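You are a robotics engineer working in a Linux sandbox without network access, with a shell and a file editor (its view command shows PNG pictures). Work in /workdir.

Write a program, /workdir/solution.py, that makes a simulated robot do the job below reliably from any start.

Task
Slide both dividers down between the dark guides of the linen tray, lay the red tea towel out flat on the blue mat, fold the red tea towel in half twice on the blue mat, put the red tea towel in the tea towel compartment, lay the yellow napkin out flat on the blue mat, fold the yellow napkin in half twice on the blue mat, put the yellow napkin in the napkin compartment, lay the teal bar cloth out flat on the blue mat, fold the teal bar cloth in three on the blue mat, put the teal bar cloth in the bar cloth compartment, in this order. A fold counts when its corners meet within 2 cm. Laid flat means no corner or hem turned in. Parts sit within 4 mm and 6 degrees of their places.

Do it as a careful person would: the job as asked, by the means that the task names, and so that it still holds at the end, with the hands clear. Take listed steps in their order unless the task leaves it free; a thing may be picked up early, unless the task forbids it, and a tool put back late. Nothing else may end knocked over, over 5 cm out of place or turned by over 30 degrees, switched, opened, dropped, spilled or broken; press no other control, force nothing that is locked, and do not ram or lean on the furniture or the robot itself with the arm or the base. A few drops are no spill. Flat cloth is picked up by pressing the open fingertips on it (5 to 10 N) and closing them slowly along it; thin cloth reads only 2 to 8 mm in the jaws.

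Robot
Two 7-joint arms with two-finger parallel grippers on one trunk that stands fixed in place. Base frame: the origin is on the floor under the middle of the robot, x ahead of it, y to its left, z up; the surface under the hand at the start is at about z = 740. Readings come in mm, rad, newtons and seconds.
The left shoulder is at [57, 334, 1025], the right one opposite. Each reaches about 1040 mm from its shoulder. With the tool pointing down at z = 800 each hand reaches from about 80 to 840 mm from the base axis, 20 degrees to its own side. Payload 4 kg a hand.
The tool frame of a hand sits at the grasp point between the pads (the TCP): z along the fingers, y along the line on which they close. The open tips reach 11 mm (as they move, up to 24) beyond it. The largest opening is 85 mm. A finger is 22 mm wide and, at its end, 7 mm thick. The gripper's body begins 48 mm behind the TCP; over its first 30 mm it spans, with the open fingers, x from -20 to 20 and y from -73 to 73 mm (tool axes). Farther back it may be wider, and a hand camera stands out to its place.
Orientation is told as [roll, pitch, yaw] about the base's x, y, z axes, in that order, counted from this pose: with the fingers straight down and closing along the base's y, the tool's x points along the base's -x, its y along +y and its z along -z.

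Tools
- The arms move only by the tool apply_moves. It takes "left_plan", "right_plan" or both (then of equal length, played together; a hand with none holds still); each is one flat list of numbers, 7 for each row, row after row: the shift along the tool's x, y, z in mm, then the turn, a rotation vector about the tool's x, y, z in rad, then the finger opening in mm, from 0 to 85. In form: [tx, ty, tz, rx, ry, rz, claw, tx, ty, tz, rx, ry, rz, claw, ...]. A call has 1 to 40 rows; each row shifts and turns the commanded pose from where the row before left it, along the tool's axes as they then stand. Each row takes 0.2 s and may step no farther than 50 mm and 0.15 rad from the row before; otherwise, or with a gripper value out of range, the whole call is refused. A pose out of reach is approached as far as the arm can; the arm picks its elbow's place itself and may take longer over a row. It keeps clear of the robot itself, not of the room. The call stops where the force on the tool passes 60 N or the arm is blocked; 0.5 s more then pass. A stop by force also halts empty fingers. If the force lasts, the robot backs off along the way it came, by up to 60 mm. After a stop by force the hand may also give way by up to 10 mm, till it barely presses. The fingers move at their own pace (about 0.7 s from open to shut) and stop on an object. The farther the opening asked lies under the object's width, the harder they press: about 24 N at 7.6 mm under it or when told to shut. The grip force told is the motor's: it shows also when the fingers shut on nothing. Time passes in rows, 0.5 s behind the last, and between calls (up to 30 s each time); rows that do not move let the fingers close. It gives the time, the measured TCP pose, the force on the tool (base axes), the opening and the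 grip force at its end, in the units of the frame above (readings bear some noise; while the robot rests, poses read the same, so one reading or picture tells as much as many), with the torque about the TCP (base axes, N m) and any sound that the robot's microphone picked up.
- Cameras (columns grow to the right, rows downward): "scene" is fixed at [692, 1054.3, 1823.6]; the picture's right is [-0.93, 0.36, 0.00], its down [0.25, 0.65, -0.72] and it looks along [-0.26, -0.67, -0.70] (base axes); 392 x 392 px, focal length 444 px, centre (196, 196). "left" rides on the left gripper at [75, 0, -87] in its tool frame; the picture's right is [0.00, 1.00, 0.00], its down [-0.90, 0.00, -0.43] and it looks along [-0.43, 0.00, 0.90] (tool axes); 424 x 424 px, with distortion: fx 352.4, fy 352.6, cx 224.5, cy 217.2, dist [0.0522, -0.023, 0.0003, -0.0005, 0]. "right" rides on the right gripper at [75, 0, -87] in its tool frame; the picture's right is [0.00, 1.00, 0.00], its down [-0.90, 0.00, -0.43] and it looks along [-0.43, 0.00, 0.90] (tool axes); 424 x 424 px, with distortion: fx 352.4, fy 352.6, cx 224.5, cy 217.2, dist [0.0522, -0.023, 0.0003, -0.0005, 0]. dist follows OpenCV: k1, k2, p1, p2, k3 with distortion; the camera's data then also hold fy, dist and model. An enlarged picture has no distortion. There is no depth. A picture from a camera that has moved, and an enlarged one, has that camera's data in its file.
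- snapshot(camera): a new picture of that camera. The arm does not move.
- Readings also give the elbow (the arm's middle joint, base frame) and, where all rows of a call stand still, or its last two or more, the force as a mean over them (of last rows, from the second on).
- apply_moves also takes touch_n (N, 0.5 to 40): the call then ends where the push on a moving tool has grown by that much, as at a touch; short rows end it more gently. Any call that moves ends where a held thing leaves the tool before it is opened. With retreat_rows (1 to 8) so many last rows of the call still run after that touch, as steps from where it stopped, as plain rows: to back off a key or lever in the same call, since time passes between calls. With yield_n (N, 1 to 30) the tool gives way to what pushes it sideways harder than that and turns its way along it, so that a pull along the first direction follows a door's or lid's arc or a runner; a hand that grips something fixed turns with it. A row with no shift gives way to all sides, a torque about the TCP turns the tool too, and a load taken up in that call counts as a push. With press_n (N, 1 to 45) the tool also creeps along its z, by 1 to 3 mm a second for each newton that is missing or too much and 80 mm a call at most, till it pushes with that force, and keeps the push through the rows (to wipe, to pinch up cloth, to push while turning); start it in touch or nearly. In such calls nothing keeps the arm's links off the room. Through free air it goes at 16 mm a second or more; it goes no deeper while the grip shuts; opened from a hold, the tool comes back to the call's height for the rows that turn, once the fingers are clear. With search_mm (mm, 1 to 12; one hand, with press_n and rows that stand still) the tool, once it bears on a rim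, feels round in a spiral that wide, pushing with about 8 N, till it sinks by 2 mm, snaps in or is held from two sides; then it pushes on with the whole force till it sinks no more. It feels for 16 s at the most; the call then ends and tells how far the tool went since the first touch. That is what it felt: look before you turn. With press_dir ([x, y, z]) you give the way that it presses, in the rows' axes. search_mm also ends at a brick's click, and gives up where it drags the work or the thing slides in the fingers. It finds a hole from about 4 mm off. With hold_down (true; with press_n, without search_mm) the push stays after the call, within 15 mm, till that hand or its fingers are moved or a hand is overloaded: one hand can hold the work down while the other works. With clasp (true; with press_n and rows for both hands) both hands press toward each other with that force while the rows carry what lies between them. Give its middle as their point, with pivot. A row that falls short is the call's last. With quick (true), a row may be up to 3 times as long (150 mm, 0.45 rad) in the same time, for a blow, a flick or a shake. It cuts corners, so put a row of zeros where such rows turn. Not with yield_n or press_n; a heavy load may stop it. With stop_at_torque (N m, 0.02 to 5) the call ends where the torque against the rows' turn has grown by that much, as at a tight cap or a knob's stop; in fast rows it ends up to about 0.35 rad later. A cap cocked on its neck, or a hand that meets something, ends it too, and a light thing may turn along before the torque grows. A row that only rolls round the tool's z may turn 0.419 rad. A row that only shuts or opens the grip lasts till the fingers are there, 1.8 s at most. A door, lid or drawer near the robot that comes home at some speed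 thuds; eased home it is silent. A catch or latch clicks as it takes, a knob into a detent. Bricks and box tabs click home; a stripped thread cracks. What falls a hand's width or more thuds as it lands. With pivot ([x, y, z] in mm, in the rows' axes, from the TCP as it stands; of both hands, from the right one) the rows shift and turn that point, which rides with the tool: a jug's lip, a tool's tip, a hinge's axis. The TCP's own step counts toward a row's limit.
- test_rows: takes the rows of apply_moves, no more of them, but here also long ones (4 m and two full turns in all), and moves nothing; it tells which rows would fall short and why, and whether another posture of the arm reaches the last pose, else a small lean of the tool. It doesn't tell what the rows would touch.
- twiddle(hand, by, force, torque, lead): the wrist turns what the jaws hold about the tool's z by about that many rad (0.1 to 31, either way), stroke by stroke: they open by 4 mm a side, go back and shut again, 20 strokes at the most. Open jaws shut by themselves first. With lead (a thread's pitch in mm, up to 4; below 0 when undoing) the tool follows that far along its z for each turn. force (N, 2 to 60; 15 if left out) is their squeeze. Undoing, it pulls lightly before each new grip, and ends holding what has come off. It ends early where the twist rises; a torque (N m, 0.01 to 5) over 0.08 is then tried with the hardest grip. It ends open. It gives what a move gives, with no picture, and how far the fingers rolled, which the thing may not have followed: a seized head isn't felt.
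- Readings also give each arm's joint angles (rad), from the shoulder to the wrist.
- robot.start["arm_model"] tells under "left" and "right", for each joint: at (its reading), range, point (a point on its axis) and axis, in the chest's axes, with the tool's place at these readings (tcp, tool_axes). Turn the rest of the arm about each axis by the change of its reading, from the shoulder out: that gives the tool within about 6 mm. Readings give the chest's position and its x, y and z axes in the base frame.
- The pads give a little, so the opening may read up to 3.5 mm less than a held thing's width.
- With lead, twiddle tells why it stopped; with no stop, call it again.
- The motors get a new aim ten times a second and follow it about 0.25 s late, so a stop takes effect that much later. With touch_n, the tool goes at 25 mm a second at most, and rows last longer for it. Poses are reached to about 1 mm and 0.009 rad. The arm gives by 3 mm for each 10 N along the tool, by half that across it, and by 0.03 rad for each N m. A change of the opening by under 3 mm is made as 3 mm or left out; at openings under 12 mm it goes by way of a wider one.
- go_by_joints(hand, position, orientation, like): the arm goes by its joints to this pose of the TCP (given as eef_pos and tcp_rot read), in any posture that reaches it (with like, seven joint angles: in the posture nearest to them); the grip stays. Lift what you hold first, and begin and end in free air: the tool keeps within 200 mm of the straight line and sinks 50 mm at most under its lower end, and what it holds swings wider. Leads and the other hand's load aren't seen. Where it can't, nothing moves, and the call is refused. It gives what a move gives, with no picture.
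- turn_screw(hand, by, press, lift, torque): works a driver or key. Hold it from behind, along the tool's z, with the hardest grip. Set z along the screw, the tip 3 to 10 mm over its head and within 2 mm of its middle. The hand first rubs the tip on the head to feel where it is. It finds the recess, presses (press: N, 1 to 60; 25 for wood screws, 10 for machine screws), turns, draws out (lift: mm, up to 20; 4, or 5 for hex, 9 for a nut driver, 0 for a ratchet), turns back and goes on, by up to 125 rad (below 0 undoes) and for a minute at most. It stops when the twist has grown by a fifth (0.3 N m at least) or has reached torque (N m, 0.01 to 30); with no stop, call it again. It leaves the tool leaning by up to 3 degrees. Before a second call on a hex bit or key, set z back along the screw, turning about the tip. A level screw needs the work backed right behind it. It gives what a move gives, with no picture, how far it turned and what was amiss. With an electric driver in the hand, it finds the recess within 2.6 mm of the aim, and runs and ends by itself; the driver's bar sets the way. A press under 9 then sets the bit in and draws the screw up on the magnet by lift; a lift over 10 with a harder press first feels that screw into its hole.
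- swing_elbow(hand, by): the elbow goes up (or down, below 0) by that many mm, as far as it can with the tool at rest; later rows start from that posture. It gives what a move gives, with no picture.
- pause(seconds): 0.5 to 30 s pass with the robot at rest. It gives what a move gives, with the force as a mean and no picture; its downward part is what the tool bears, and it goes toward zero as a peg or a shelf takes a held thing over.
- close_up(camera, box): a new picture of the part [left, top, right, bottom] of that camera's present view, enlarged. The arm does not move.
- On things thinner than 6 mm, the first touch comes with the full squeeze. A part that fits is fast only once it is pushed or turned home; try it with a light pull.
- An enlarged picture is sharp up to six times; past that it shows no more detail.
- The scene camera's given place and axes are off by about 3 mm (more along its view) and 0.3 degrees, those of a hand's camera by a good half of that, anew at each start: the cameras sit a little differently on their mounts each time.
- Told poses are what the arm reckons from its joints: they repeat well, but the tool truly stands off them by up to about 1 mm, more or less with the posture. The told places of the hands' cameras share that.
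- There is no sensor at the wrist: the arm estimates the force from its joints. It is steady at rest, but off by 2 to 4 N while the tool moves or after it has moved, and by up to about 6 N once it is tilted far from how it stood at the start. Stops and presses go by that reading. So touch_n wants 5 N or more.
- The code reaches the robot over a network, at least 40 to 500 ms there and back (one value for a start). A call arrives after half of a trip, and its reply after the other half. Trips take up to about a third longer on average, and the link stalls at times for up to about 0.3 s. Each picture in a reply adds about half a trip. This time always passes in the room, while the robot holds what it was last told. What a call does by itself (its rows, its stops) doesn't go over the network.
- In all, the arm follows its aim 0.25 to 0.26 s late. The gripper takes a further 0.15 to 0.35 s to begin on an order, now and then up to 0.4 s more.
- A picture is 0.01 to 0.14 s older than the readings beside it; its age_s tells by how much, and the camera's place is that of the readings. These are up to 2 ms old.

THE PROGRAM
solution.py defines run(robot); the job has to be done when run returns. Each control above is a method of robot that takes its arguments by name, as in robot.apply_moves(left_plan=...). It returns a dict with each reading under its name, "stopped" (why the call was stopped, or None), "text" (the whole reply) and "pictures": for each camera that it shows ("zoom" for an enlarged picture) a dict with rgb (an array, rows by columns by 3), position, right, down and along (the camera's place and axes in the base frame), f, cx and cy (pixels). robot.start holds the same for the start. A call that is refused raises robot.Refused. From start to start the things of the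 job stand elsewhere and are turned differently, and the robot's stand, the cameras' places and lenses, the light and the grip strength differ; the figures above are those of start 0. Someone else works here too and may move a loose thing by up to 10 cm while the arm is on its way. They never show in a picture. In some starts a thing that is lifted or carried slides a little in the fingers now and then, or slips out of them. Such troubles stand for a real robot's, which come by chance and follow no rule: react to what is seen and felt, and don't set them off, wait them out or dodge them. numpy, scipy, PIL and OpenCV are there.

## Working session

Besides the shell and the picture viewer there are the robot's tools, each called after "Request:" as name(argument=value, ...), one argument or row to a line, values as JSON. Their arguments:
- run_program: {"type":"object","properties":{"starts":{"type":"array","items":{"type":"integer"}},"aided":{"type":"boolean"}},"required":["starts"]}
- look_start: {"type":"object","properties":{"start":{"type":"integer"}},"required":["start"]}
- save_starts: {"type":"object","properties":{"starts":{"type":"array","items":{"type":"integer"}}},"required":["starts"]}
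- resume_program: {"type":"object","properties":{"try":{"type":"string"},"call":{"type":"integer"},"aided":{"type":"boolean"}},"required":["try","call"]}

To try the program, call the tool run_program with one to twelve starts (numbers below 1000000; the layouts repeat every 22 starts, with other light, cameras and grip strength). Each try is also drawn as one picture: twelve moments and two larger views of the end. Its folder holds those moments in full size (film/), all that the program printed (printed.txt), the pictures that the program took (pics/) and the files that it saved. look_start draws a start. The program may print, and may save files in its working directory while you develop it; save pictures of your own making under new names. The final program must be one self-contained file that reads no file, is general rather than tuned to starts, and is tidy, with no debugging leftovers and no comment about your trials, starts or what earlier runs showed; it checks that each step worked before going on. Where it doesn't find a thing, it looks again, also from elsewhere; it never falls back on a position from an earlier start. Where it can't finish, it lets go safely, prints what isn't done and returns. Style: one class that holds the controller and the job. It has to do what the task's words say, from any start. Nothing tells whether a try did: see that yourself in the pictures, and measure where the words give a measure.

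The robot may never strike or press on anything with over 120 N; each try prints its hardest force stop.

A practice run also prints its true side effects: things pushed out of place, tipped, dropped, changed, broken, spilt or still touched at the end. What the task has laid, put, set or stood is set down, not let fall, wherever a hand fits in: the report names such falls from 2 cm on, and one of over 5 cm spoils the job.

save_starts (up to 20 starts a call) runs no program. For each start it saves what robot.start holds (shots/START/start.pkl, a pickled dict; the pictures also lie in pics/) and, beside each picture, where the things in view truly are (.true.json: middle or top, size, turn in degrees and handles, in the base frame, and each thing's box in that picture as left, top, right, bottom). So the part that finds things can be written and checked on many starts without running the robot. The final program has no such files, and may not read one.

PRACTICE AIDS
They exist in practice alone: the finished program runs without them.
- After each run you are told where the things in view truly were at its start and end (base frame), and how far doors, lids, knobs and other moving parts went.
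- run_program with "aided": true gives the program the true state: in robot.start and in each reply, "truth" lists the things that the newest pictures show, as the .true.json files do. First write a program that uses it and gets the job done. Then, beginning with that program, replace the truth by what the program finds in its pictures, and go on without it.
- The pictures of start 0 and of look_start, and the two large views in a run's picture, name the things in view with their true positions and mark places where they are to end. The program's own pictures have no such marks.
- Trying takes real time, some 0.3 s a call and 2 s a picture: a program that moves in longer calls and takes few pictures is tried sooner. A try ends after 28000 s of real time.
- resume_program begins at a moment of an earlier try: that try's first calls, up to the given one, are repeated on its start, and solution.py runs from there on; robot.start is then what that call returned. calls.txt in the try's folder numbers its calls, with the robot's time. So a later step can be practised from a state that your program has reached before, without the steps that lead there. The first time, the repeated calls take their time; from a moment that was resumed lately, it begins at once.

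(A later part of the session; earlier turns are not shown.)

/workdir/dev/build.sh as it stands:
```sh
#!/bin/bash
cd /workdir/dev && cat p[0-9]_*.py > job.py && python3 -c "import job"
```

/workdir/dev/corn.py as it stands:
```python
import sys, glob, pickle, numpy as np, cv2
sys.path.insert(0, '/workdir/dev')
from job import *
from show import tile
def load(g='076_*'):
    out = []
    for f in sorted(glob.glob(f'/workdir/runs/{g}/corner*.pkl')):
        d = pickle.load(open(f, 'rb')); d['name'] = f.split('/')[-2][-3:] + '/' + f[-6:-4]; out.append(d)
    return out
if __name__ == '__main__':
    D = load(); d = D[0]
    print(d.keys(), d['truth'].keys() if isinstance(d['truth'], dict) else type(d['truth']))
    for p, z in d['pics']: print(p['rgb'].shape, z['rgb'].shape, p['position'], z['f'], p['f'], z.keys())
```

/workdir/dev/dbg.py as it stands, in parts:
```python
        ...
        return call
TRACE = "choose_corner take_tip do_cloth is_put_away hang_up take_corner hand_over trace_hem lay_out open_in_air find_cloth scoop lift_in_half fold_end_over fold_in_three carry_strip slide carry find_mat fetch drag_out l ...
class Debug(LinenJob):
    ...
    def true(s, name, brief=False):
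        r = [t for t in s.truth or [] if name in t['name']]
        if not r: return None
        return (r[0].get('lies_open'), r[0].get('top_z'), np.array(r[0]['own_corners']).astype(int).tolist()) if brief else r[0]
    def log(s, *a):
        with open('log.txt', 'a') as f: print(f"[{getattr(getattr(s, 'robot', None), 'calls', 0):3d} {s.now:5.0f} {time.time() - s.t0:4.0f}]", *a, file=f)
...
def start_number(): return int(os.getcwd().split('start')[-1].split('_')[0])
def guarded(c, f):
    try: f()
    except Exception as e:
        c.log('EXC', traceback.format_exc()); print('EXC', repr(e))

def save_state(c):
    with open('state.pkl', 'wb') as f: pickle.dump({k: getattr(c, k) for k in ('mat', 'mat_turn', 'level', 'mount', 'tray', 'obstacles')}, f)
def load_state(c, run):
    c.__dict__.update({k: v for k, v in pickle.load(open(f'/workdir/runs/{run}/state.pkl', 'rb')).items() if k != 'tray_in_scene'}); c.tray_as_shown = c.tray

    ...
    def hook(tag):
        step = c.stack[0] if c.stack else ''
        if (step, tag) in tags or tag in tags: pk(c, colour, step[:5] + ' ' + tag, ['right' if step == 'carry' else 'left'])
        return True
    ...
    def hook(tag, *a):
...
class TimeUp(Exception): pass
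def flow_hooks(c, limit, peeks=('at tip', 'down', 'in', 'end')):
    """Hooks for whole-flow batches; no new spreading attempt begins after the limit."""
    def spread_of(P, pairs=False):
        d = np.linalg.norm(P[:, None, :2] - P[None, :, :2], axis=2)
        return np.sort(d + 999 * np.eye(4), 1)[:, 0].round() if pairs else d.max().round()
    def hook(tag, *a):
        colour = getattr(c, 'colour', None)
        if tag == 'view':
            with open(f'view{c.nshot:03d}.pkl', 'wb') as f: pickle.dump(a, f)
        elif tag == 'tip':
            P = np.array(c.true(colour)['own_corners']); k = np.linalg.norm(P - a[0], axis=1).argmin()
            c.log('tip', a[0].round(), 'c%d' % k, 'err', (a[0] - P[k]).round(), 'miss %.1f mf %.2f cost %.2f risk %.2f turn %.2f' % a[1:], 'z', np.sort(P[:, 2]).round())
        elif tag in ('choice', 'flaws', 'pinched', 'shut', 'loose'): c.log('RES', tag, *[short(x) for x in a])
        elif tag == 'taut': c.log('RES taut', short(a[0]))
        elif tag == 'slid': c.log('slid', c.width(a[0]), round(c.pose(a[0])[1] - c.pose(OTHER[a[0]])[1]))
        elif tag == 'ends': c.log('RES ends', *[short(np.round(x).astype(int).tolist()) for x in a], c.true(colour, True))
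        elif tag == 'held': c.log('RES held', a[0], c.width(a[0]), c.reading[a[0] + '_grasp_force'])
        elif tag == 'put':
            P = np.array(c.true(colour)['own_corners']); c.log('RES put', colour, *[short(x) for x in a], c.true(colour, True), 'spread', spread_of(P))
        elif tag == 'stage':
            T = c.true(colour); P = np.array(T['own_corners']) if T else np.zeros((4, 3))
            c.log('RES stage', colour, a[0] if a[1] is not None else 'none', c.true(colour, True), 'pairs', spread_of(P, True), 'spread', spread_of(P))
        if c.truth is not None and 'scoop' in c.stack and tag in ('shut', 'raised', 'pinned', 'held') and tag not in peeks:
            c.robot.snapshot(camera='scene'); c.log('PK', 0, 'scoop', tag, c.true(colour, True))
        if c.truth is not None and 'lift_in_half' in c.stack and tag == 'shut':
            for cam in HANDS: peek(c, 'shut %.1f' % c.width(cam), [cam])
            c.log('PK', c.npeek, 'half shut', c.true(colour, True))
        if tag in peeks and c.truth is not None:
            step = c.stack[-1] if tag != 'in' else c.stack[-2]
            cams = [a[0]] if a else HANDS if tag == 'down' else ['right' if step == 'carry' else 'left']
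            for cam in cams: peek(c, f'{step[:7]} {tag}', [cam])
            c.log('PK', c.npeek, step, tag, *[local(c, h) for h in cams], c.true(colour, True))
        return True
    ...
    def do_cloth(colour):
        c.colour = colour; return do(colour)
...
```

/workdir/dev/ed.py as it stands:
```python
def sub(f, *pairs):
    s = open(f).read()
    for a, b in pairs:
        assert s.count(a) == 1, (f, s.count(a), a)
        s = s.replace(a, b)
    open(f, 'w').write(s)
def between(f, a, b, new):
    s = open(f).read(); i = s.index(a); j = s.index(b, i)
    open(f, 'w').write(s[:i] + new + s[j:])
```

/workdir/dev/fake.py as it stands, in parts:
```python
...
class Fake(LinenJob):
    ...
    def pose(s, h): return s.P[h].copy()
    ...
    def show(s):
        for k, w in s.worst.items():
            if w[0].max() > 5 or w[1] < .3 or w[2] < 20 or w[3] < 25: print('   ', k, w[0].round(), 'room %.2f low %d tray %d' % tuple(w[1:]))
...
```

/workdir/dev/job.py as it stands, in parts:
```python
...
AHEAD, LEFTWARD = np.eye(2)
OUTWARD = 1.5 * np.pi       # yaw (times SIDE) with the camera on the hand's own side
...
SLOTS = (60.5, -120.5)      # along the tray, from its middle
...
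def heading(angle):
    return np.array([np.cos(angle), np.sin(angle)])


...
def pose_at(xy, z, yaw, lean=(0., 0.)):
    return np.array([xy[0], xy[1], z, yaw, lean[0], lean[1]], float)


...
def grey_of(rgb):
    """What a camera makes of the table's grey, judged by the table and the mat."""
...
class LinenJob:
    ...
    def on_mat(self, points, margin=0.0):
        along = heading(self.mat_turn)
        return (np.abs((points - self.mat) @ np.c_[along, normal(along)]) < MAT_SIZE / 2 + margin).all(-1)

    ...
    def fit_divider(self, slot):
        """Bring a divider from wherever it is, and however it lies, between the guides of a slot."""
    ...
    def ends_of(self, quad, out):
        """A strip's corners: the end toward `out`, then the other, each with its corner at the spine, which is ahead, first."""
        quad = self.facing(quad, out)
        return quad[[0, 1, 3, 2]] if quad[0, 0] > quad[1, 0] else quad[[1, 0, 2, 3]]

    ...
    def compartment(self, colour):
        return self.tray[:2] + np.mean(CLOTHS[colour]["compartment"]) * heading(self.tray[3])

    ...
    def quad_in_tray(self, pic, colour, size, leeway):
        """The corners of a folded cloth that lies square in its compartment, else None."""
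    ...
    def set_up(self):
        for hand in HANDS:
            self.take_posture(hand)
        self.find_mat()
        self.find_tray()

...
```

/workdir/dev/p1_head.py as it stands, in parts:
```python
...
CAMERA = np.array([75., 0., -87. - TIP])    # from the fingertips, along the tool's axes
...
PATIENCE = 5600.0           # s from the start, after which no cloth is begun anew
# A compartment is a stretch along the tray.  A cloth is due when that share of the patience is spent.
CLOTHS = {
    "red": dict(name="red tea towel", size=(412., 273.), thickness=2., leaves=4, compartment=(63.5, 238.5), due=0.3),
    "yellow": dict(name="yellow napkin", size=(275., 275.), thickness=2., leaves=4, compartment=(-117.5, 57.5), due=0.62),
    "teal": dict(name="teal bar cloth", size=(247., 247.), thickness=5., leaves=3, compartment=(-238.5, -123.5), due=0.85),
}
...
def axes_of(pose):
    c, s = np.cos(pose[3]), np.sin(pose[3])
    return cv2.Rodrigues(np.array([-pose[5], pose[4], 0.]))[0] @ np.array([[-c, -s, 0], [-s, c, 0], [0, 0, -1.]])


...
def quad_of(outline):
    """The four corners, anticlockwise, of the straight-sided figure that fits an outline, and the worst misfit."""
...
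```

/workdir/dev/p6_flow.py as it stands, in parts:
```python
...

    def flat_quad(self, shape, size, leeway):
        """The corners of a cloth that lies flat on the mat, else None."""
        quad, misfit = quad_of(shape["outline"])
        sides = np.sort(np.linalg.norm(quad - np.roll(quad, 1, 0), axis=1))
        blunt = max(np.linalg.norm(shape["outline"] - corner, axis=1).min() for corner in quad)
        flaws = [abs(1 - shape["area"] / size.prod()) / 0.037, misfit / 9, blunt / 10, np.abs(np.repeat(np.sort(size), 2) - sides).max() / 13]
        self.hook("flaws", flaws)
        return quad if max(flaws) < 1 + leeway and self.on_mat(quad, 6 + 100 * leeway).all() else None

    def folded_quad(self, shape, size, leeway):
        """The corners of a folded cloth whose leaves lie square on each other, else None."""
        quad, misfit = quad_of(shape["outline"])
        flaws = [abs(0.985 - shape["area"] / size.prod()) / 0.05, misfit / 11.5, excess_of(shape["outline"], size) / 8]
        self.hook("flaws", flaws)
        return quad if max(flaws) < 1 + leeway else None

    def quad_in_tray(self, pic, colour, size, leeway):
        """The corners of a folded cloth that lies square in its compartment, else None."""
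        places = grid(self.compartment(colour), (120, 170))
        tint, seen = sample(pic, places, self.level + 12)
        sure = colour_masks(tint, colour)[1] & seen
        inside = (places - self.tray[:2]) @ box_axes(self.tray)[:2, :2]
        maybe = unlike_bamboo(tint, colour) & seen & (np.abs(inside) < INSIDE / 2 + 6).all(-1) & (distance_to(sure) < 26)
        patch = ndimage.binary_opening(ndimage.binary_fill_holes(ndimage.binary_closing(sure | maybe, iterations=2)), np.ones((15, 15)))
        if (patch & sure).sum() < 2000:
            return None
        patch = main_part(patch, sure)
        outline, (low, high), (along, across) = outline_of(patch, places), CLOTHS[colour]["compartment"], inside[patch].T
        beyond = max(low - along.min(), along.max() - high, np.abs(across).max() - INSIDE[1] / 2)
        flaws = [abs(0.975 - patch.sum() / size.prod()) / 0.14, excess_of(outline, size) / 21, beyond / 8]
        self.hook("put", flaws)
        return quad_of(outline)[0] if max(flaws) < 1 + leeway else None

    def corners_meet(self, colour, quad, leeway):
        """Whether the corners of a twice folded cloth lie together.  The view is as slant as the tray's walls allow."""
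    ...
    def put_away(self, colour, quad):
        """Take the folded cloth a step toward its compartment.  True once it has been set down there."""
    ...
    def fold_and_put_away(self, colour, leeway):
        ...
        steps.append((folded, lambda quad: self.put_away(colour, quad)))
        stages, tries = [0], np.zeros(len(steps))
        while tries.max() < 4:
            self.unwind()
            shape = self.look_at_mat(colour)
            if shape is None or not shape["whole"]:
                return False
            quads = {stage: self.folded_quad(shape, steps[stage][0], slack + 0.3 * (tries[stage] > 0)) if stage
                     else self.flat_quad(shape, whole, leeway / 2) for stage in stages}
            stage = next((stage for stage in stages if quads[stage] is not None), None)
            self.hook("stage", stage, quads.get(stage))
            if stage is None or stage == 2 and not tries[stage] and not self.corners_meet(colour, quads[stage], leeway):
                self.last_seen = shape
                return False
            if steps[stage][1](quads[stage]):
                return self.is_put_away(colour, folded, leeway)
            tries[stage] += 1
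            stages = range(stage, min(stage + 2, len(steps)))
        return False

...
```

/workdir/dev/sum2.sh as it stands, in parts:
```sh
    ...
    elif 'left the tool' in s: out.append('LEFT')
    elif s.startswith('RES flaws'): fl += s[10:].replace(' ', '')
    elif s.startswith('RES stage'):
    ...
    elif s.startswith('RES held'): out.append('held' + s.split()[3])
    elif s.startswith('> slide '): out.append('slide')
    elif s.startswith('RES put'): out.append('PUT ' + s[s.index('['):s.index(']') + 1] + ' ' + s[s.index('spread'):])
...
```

```bash
cd /workdir/dev; python3 - <<'E'
from ed import *
between('p6_flow.py', '    def flat_quad', '    def folded_quad', '''    def flat_quad(self, shape, colour, leeway):
        """The corners of a cloth that lies flat on the mat, else None."""
        size, (quad, misfit) = np.array(CLOTHS[colour]["size"]), quad_of(shape["outline"])
        sides = np.sort(np.linalg.norm(quad - np.roll(quad, 1, 0), axis=1))
        blunt = max(np.linalg.norm(shape["outline"] - corner, axis=1).min() for corner in quad)
        flaws = np.array([350 * abs(1 - shape["area"] / size.prod()), 1.4 * misfit, 1.3 * blunt,
                          np.abs(np.repeat(np.sort(size), 2) - sides).max()]) / CLOTHS[colour]["crinkle"]
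        self.hook("flaws", list(flaws))
        return quad if max(flaws) < 1 + leeway / 4 and self.on_mat(quad, 8 + 50 * leeway).all() else None

''')
sub('p6_flow.py', ('self.flat_quad(shape, whole, leeway / 2)', 'self.flat_quad(shape, colour, leeway)'), (' and not tries[stage] and not self.corners', ' and not self.corners'))
sub('p1_head.py', ('thickness=2., leaves=4, compartment=(63.5', 'thickness=2., crinkle=10., leaves=4, compartment=(63.5'),
 ('thickness=2., leaves=4, compartment=(-117', 'thickness=2., crinkle=12., leaves=4, compartment=(-117'),
 ('thickness=5., leaves=3', 'thickness=5., crinkle=13., leaves=3'),
 ('# A compartment is a stretch along the tray.  A cloth is due when that share of the patience is spent.\n',
  '# Crinkles may shorten the side of a flat cloth by so much.  A compartment is a stretch along the tray.\n# A cloth is due when that share of the patience is spent.\n'))
sub('dbg.py', ("        elif tag == 'stage':\n", """        elif tag == 'meet':
            P = np.array(c.true(colour)['own_corners']); c.log('RES meet', colour, 'tray' if a[3] > c.level + 6 else 'mat', 'est %.1f' % a[0], 'spread', spread_of(P), 'tip', a[1].round(), P.astype(int).tolist())
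            with open(f'meet{c.nshot:03d}.pkl', 'wb') as f: pickle.dump(dict(args=a, colour=colour, truth=c.true(colour), grey=c.grey['right'], shot=c.nshot, tray=c.tray), f)
        elif tag == 'stage':
"""), ('TRACE = "', 'TRACE = "corners_meet '))
sub('sum2.sh', ("    elif s.startswith('> slide ')", "    elif s.startswith('RES meet'): out.append('MEET ' + ' '.join(s.split()[3:8]))\n    elif s.startswith('> slide ')"))
E
./build.sh; cat > t8.py <<'E'
from fake import *
for mat in ([440, 10], [440, 210], [490, -140], [390, 10], [490, 210], [390, -140]):
  for dt in ([0, 0], [100, 0], [0, -100], [-100, 0]):
    c = Fake(mat); c.tray[:2] += dt; print(mat, dt); c.tray_has_moved = lambda: False; c.width = lambda h: max(c.grip[h], 3.5)
    c.shape_in = lambda *a: dict(middle=c.q.mean(0), outline=np.vstack([np.linspace(c.q[k], c.q[(k + 1) % 4], 100) for k in range(4)])); c.picture = lambda cam: None
    job.leaf_corners = lambda *a: []
    def close_up(hand, point, half):
        p = c.pose(hand); A = axes_of(p); eye = p[:3] + A @ CAMERA; d = (point - eye) @ A
        uv = np.array([d[1], d @ [-.9, 0, -.43]]) / (d @ [-.43, 0, .9]) * 352
        if dt == [0, 0] and mat == [440, 10] or np.abs(uv).max() > 110: print('   view', p.round(2), (eye - point).round(), uv.round())
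    c.close_up = close_up
    def rect(mid, sx, sy): return c.mat + mid + np.array([[-1, -1], [1, -1], [1, 1], [-1, 1]]) * [sx / 2, sy / 2]
    for colour, w, d in (('red', 412, 273), ('yellow', 275, 275)):
        c.q = rect([-20, -94 + w / 4], d / 2, w / 2); c.corners_meet(colour, c.q, 0); c.put_away(colour, c.q)
        c.corners_meet(colour, rect(c.compartment(colour) - c.mat + [0, 110 - w / 4], d / 2, w / 2), 0)
        c.worst = {k: v for k, v in c.worst.items() if v[0].max() > 5 or v[1] < .3 or v[3] < 8}; c.show(); c.worst = {}
E
python3 t8.py; grep -h "RES flaws\|RES stage" /workdir/runs/07[345]_*/log.txt | grep -B1 "stage teal" | cut -c17-200 | grep -v "^--" | awk '/flaws/{f=$0} /stage/{print $4,$5,f}' | sed 's/RES flaws//' | sort | uniq | awk '$2 ~ /\((0.9|1.0)/'
```

```text
[440, 10] [0, 0]
   view [ 307.26 -164.88  822.     -5.22   -0.1    -0.18] [-109. -183.  170.] [-9. 90.]
   view [ 582.7  -563.25  822.     -5.12   -0.08   -0.18] [ -81. -163.  164.] [-14.  68.]
    scoop [0. 0. 0. 0. 0. 0. 6.] room 1.02 low -10 tray 16
    carry [0. 0. 0. 0. 0. 0. 0.] room 1.79 low 11 tray -20
   view [ 306.76 -164.88  822.     -5.22   -0.1    -0.18] [-109. -183.  170.] [-9. 90.]
   view [ 398.08 -512.61  822.     -5.07   -0.07   -0.19] [ -80. -183.  164.] [-15.  84.]
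    scoop [0. 0. 0. 0. 0. 0. 6.] room 1.02 low -10 tray 16
    carry [0. 0. 0. 0. 0. 0. 0.] room 1.79 low 5 tray -28
[440, 10] [100, 0]
    scoop [0. 0. 0. 0. 0. 0. 6.] room 1.02 low -10 tray 16
    carry [0. 0. 0. 0. 0. 0. 0.] room 1.79 low 11 tray -15
    scoop [0. 0. 0. 0. 0. 0. 6.] room 1.02 low -10 tray 16
    carry [0. 0. 0. 0. 0. 0. 0.] room 1.79 low 5 tray -28
[440, 10] [0, -100]
    scoop [0. 0. 0. 0. 0. 0. 6.] room 1.02 low -10 tray 78
    carry [0. 0. 0. 0. 1. 0. 0.] room 1.79 low 11 tray -20
    scoop [0. 0. 0. 0. 0. 0. 6.] room 1.02 low -10 tray 78
    carry [0. 0. 0. 0. 0. 0. 0.] room 1.79 low 5 tray -28
[440, 10] [-100, 0]
    scoop [0. 0. 0. 0. 0. 0. 6.] room 1.02 low -10 tray 16
    carry [0. 0. 0. 0. 0. 0. 0.] room 1.79 low 11 tray -20
    scoop [0. 0. 0. 0. 0. 0. 6.] room 1.02 low -10 tray 16
    carry [0. 0. 0. 0. 0. 0. 0.] room 1.79 low 5 tray -28
[440, 210] [0, 0]
    travel [0. 0. 0. 0. 0. 0. 0.] room 0.11 low 99 tray 29
    scoop [0. 0. 0. 0. 0. 0. 6.] room 1.48 low -10 tray 16
    carry [0. 0. 0. 0. 0. 0. 0.] room 2.25 low 11 tray -20
    travel [0. 0. 0. 0. 0. 0. 0.] room 0.11 low 92 tray 23
    scoop [0. 0. 0. 0. 0. 0. 6.] room 1.48 low -10 tray 16
    carry [0. 0. 0. 0. 0. 0. 0.] room 2.25 low 5 tray -28
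[440, 210] [100, 0]
    travel [0. 0. 0. 0. 0. 0. 0.] room 0.11 low 99 tray 29
    scoop [0. 0. 0. 0. 0. 0. 6.] room 1.48 low -10 tray 16
    carry [0. 0. 0. 0. 0. 0. 0.] room 2.25 low 11 tray -20
    travel [0. 0. 0. 0. 0. 0. 0.] room 0.11 low 92 tray 23
    scoop [0. 0. 0. 0. 0. 0. 6.] room 1.48 low -10 tray 16
    carry [0. 0. 0. 0. 0. 0. 0.] room 2.25 low 5 tray -28
[440, 210] [0, -100]
    travel [0. 0. 0. 0. 0. 0. 0.] room 0.11 low 99 tray 29
    scoop [0. 0. 0. 0. 0. 0. 6.] room 1.48 low -10 tray 78
    carry [0. 0. 0. 0. 0. 0. 0.] room 2.25 low 11 tray -20
    travel [0. 0. 0. 0. 0. 0. 0.] room 0.11 low 92 tray 23
    scoop [0. 0. 0. 0. 0. 0. 6.] room 1.48 low -10 tray 78
    carry [0. 0. 0. 0. 0. 0. 0.] room 2.25 low 5 tray -28
[440, 210] [-100, 0]
    travel [0. 0. 0. 0. 0. 0. 0.] room 0.11 low 99 tray 29
    scoop [0. 0. 0. 0. 0. 0. 6.] room 1.48 low -10 tray 16
    carry [0. 0. 0. 0. 0. 0. 0.] room 2.25 low 11 tray -20
    travel [0. 0. 0. 0. 0. 0. 0.] room 0.11 low 92 tray 23
    scoop [0. 0. 0. 0. 0. 0. 6.] room 1.48 low -10 tray 16
    carry [0. 0. 0. 0. 0. 0. 0.] room 2.25 low 5 tray -28
[490, -140] [0, 0]
    scoop [0. 0. 0. 0. 0. 0. 6.] room 0.84 low -10 tray 16
    carry [0. 0. 0. 0. 1. 0. 0.] room 1.76 low 11 tray -14
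    scoop [0. 0. 0. 0. 0. 0. 6.] room 0.84 low -10 tray 16
    carry [0. 0. 0. 0. 0. 0. 0.] room 1.76 low 5 tray -28
[490, -140] [100, 0]
    scoop [0. 0. 0. 0. 0. 0. 6.] room 0.84 low -10 tray 16
    carry [0. 0. 0. 0. 0. 0. 0.] room 1.76 low 11 tray -14
    scoop [0. 0. 0. 0. 0. 0. 6.] room 0.84 low -10 tray 16
    carry [0. 0. 0. 0. 0. 0. 0.] room 1.76 low 15 tray -27
[490, -140] [0, -100]
    scoop [0. 0. 0. 0. 0. 0. 6.] room 0.84 low -10 tray 78
    carry [0. 0. 0. 0. 0. 0. 0.] room 1.76 low 11 tray -14
    scoop [0. 0. 0. 0. 0. 0. 6.] room 0.84 low -10 tray 78
    carry [0. 0. 0. 0. 0. 0. 0.] room 1.76 low 15 tray -25
[490, -140] [-100, 0]
    scoop [0. 0. 0. 0. 0. 0. 6.] room 0.84 low -10 tray 16
    carry [0. 0. 0. 0. 0. 0. 0.] room 1.76 low 11 tray -20
    scoop [0. 0. 0. 0. 0. 0. 6.] room 0.84 low -10 tray 16
    carry [0. 0. 0. 0. 0. 0. 0.] room 1.76 low 5 tray -28
[390, 10] [0, 0]
    scoop [0. 0. 0. 0. 0. 0. 6.] room 0.96 low -10 tray 16
    carry [0. 0. 0. 0. 0. 0. 0.] room 1.79 low 11 tray -20
    scoop [0. 0. 0. 0. 0. 0. 6.] room 0.96 low -10 tray 16
    carry [0. 0. 0. 0. 0. 0. 0.] room 1.79 low 5 tray -28
[390, 10] [100, 0]
    scoop [0. 0. 0. 0. 0. 0. 6.] room 0.96 low -10 tray 16
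    carry [0. 0. 0. 0. 1. 0. 0.] room 1.79 low 11 tray -20
    scoop [0. 0. 0. 0. 0. 0. 6.] room 0.96 low -10 tray 16
    carry [0. 0. 0. 0. 0. 0. 0.] room 1.79 low 5 tray -28
[390, 10] [0, -100]
    scoop [0. 0. 0. 0. 0. 0. 6.] room 0.96 low -10 tray 78
    carry [0. 0. 0. 0. 0. 0. 0.] room 1.79 low 11 tray -20
    scoop [0. 0. 0. 0. 0. 0. 6.] room 0.96 low -10 tray 78
    carry [0. 0. 0. 0. 0. 0. 0.] room 1.79 low 5 tray -28
[390, 10] [-100, 0]
    scoop [0. 0. 0. 0. 0. 0. 6.] room 0.96 low -10 tray 16
    carry [0. 0. 0. 0. 0. 0. 0.] room 1.79 low 11 tray -20
    scoop [0. 0. 0. 0. 0. 0. 6.] room 0.96 low -10 tray 16
    carry [0. 0. 0. 0. 0. 0. 0.] room 1.79 low 5 tray -28
[490, 210] [0, 0]
    travel [0. 0. 0. 0. 0. 0. 0.] room 0.21 low 99 tray 29
    scoop [0. 0. 0. 0. 0. 0. 6.] room 1.49 low -10 tray 16
    carry [0. 0. 0. 0. 0. 0. 0.] room 2.25 low 11 tray -20
    travel [0. 0. 0. 0. 0. 0. 0.] room 0.21 low 92 tray 23
    scoop [0. 0. 0. 0. 0. 0. 6.] room 1.49 low -10 tray 16
    carry [0. 0. 0. 0. 0. 0. 0.] room 2.25 low 5 tray -28
[490, 210] [100, 0]
    travel [0. 0. 0. 0. 2. 0. 0.] room 0.21 low 99 tray 29
    scoop [0. 0. 0. 0. 0. 0. 6.] room 1.49 low -10 tray 16
    carry [0. 0. 0. 0. 0. 0. 0.] room 2.25 low 11 tray -19
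    travel [0. 0. 0. 0. 0. 0. 0.] room 0.21 low 92 tray 23
    scoop [0. 0. 0. 0. 0. 0. 6.] room 1.49 low -10 tray 16
    carry [0. 0. 0. 0. 0. 0. 0.] room 2.25 low 5 tray -28
[490, 210] [0, -100]
    travel [0. 0. 0. 0. 0. 0. 0.] room 0.21 low 99 tray 29
    scoop [0. 0. 0. 0. 0. 0. 6.] room 1.49 low -10 tray 78
    carry [0. 0. 0. 0. 0. 0. 0.] room 2.25 low 11 tray -20
    travel [0. 0. 0. 0. 0. 0. 0.] room 0.21 low 92 tray 23
    scoop [0. 0. 0. 0. 0. 0. 6.] room 1.49 low -10 tray 78
    carry [0. 0. 0. 0. 0. 0. 0.] room 2.25 low 5 tray -28
[490, 210] [-100, 0]
    travel [0. 0. 0. 0. 0. 0. 0.] room 0.21 low 99 tray 29
    scoop [0. 0. 0. 0. 0. 0. 6.] room 1.49 low -10 tray 16
    carry [0. 0. 0. 0. 0. 0. 0.] room 2.25 low 11 tray -20
    travel [0. 0. 0. 0. 0. 0. 0.] room 0.21 low 92 tray 23
    scoop [0. 0. 0. 0. 0. 0. 6.] room 1.49 low -10 tray 16
    carry [0. 0. 0. 0. 0. 0. 0.] room 2.25 low 5 tray -28
[390, -140] [0, 0]
    scoop [0. 0. 0. 0. 0. 0. 6.] room 0.71 low -10 tray 16
    carry [0. 0. 0. 0. 0. 0. 0.] room 1.76 low 11 tray -20
    scoop [0. 0. 0. 0. 0. 0. 6.] room 0.71 low -10 tray 16
    carry [0. 0. 0. 0. 0. 0. 0.] room 1.76 low 5 tray -28
[390, -140] [100, 0]
    scoop [0. 0. 0. 0. 0. 0. 6.] room 0.71 low -10 tray 16
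    carry [0. 0. 0. 0. 1. 0. 0.] room 1.76 low 11 tray -14
    scoop [0. 0. 0. 0. 0. 0. 6.] room 0.71 low -10 tray 16
    carry [0. 0. 0. 0. 0. 0. 0.] room 1.76 low 5 tray -28
[390, -140] [0, -100]
    scoop [0. 0. 0. 0. 0. 0. 6.] room 0.71 low -10 tray 78
    carry [0. 0. 0. 0. 1. 0. 0.] room 1.76 low 11 tray -14
    scoop [0. 0. 0. 0. 0. 0. 6.] room 0.71 low -10 tray 78
    carry [0. 0. 0. 0. 0. 0. 0.] room 1.76 low 7 tray -28
[390, -140] [-100, 0]
    scoop [0. 0. 0. 0. 0. 0. 6.] room 0.71 low -10 tray 16
    carry [0. 0. 0. 0. 0. 0. 0.] room 1.76 low 11 tray -20
    scoop [0. 0. 0. 0. 0. 0. 6.] room 0.71 low -10 tray 16
    carry [0. 0. 0. 0. 0. 0. 0.] room 1.76 low 5 tray -28
0 (1.0,   [0.02, 0.57, 0.64, 0.43]
0 (1.0,   [0.05, 0.80, 0.52, 0.52]
0 (1.0,   [0.20, 0.38, 0.45, 0.36]
0 (1.0,   [0.46, 0.33, 0.37, 0.33]
```

```bash
cd /workdir; cat > solution.py <<'E'
import sys; sys.path.insert(0, '/workdir/dev')
from dbg import *
def run(robot):
    n = start_number(); c = Debug(robot); flow_hooks(c, 2650, peeks=('at tip', 'down', 'end'))
    meet = c.corners_meet
    c.corners_meet = lambda colour, quad, leeway: meet(colour, quad, 1.5 if c.on_mat(quad.mean(0)) else leeway)
    def go():
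        c.set_up()
        for slot in SLOTS: c.fit_divider(slot)
        save_state(c)
        try:
            for colour in (('red', 'yellow', 'teal') if n % 12 in (0, 2, 5, 7, 9) else ('yellow', 'teal', 'red')):
                c.do_cloth(colour); c.log('RES done', colour)
        except TimeUp: c.log('RES time up')
    guarded(c, go)
E
cd dev; python3 - <<'E'
# offline check of close_up -> develop -> leaf_corners with a saved zoom
from corn import *
D = load(); d = [x for x in D if x['name'] == '146/01'][0]; wide, z = d['pics'][1]
class R:
    start = {}
    def snapshot(s, camera): return dict(pictures={camera: wide})
    def close_up(s, camera, box): print(box); return dict(pictures={'zoom': z})
c = LinenJob(R()); c.mount = d['mount']; c.level = d['level']; c.grey = {'right': grey_of(wide['rgb'])}
P = np.array(d['truth']['own_corners'], float); C = P.mean(0); cam = -heading(-OUTWARD - .5)
c.pose = lambda h: pose_at(C[:2] + cam * 57, c.level + 75, -OUTWARD - .5, .45 * cam); c.width = lambda h: 85.
c.travel = lambda *a: True; c.tray = np.r_[525, -410, 764, 0, 0, 0.]; c.hook = lambda *a: print(a)
tip = P[:, :2].min(0); print(c.corners_meet('red', tip + np.array([[0, 0], [136, 0], [136, 206], [0, 206.]]), 0))
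from show import load as L
import glob
for f in sorted(glob.glob('/workdir/runs/075_*/shot*is_put*.pkl')):
    s = L(f); st = pickle.load(open(f[:f.rindex('/')] + '/state.pkl', 'rb')); c.tray = st['tray']; c.level = s['level']
    for col in CLOTHS:
        T = [t for t in s['truth'] if col in t['name'] and 'own_corners' in t]
        if T and np.linalg.norm(np.array(T[0]['centre'][:2]) - c.compartment(col)) < 70:
            P = np.array(T[0]['own_corners'])[:, :2]; size = np.array(CLOTHS[col]['size']); size = size / 2 if col != 'teal' else size / [1, 3] + [0, 5]
            c.hook = lambda *a: print(f[23:34], col, np.round(a[1], 2), np.linalg.norm(P[:, None] - P, axis=2).max().round(), P.min(0), end=' ')
            q = c.quad_in_tray(s['pic'], col, size, 0); print(None if q is None else c.ends_of(q, -LEFTWARD)[1].round())
E
```

```text
[136, 164, 292, 320]
('meet', np.float64(11.143915437727467), array([ 375., -265.]), array([[1., 0.],
       [0., 1.]]), 752.0)
True
132/shot102 red [ 0.02  0.11 -1.94] 21.0 [ 605. -495.] [ 602. -492.]
132/shot103 red [ 0.18  0.25 -1.94] 21.0 [ 605. -495.] [ 602. -495.]
133/shot057 yellow [ 0.18  0.1  -2.19] 17.0 [ 478. -485.] [ 486. -488.]
133/shot058 yellow [ 0.33  0.08 -2.31] 17.0 [ 478. -485.] [ 485. -485.]
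135/shot065 teal [ 0.37  0.8  -0.13] 253.0 [ 296. -636.] [ 306. -636.]
135/shot066 teal [0.35 0.68 0.  ] 253.0 [ 296. -636.] [ 306. -650.]
135/shot083 yellow [ 0.03  0.16 -1.44] 21.0 [ 414. -516.] [ 420. -513.]
135/shot083 teal [ 1.93  2.3  -0.81] 253.0 [ 296. -636.] None
135/shot084 yellow [ 0.38  0.22 -1.44] 21.0 [ 414. -516.] [ 419. -512.]
135/shot084 teal [ 1.3   0.59 -0.63] 253.0 [ 296. -636.] None
137/shot067 yellow [ 0.24  0.54 -1.25] 22.0 [ 428. -537.] [ 436. -539.]
137/shot068 yellow [ 0.02  0.26 -1.31] 22.0 [ 428. -537.] [ 435. -535.]
138/shot099 red [ 0.14  0.4  -1.33] 22.0 [ 608. -303.] [ 608. -304.]
138/shot100 red [ 0.11  0.17 -1.33] 22.0 [ 608. -303.] [ 609. -300.]
139/shot057 teal [ 0.13  1.07 -0.01] 257.0 [ 359. -590.] None
139/shot058 teal [ 0.17  0.36 -0.02] 257.0 [ 359. -590.] [ 356. -592.]
139/shot071 teal [ 0.33  0.52 -0.63] 253.0 [ 354. -583.] [ 362. -585.]
139/shot072 teal [ 0.26  0.61 -0.  ] 253.0 [ 354. -583.] [ 363. -602.]
139/shot090 yellow [0.39 0.74 0.01] 34.0 [ 475. -467.] [ 474. -469.]
139/shot090 teal [ 1.47  0.48 -1.18] 253.0 [ 354. -583.] None
139/shot091 yellow [ 0.11  0.44 -0.48] 34.0 [ 475. -467.] [ 476. -468.]
139/shot091 teal [ 1.16  0.2  -1.09] 253.0 [ 354. -583.] None
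140/shot090 red [ 0.15  0.51 -0.81] 11.0 [ 596. -535.] [ 593. -535.]
140/shot091 red [ 0.02  0.44 -0.94] 11.0 [ 596. -535.] [ 594. -538.]
141/shot083 yellow [ 0.61  0.48 -1.63] 27.0 [ 421. -431.] [ 421. -433.]
141/shot084 yellow [ 0.26  0.21 -1.94] 27.0 [ 421. -431.] [ 422. -430.]
143/shot127 teal [0.59 1.12 0.75] 252.0 [ 298. -522.] None
143/shot128 teal [ 0.81  0.48 -0.88] 252.0 [ 298. -522.] [ 300. -535.]
```

```bash
cd /workdir/dev; sed -i 's|excess_of(outline, size) / 21, beyond|excess_of(outline, size) / 23, beyond|' p6_flow.py; ./build.sh
```

```text
(no output)
```

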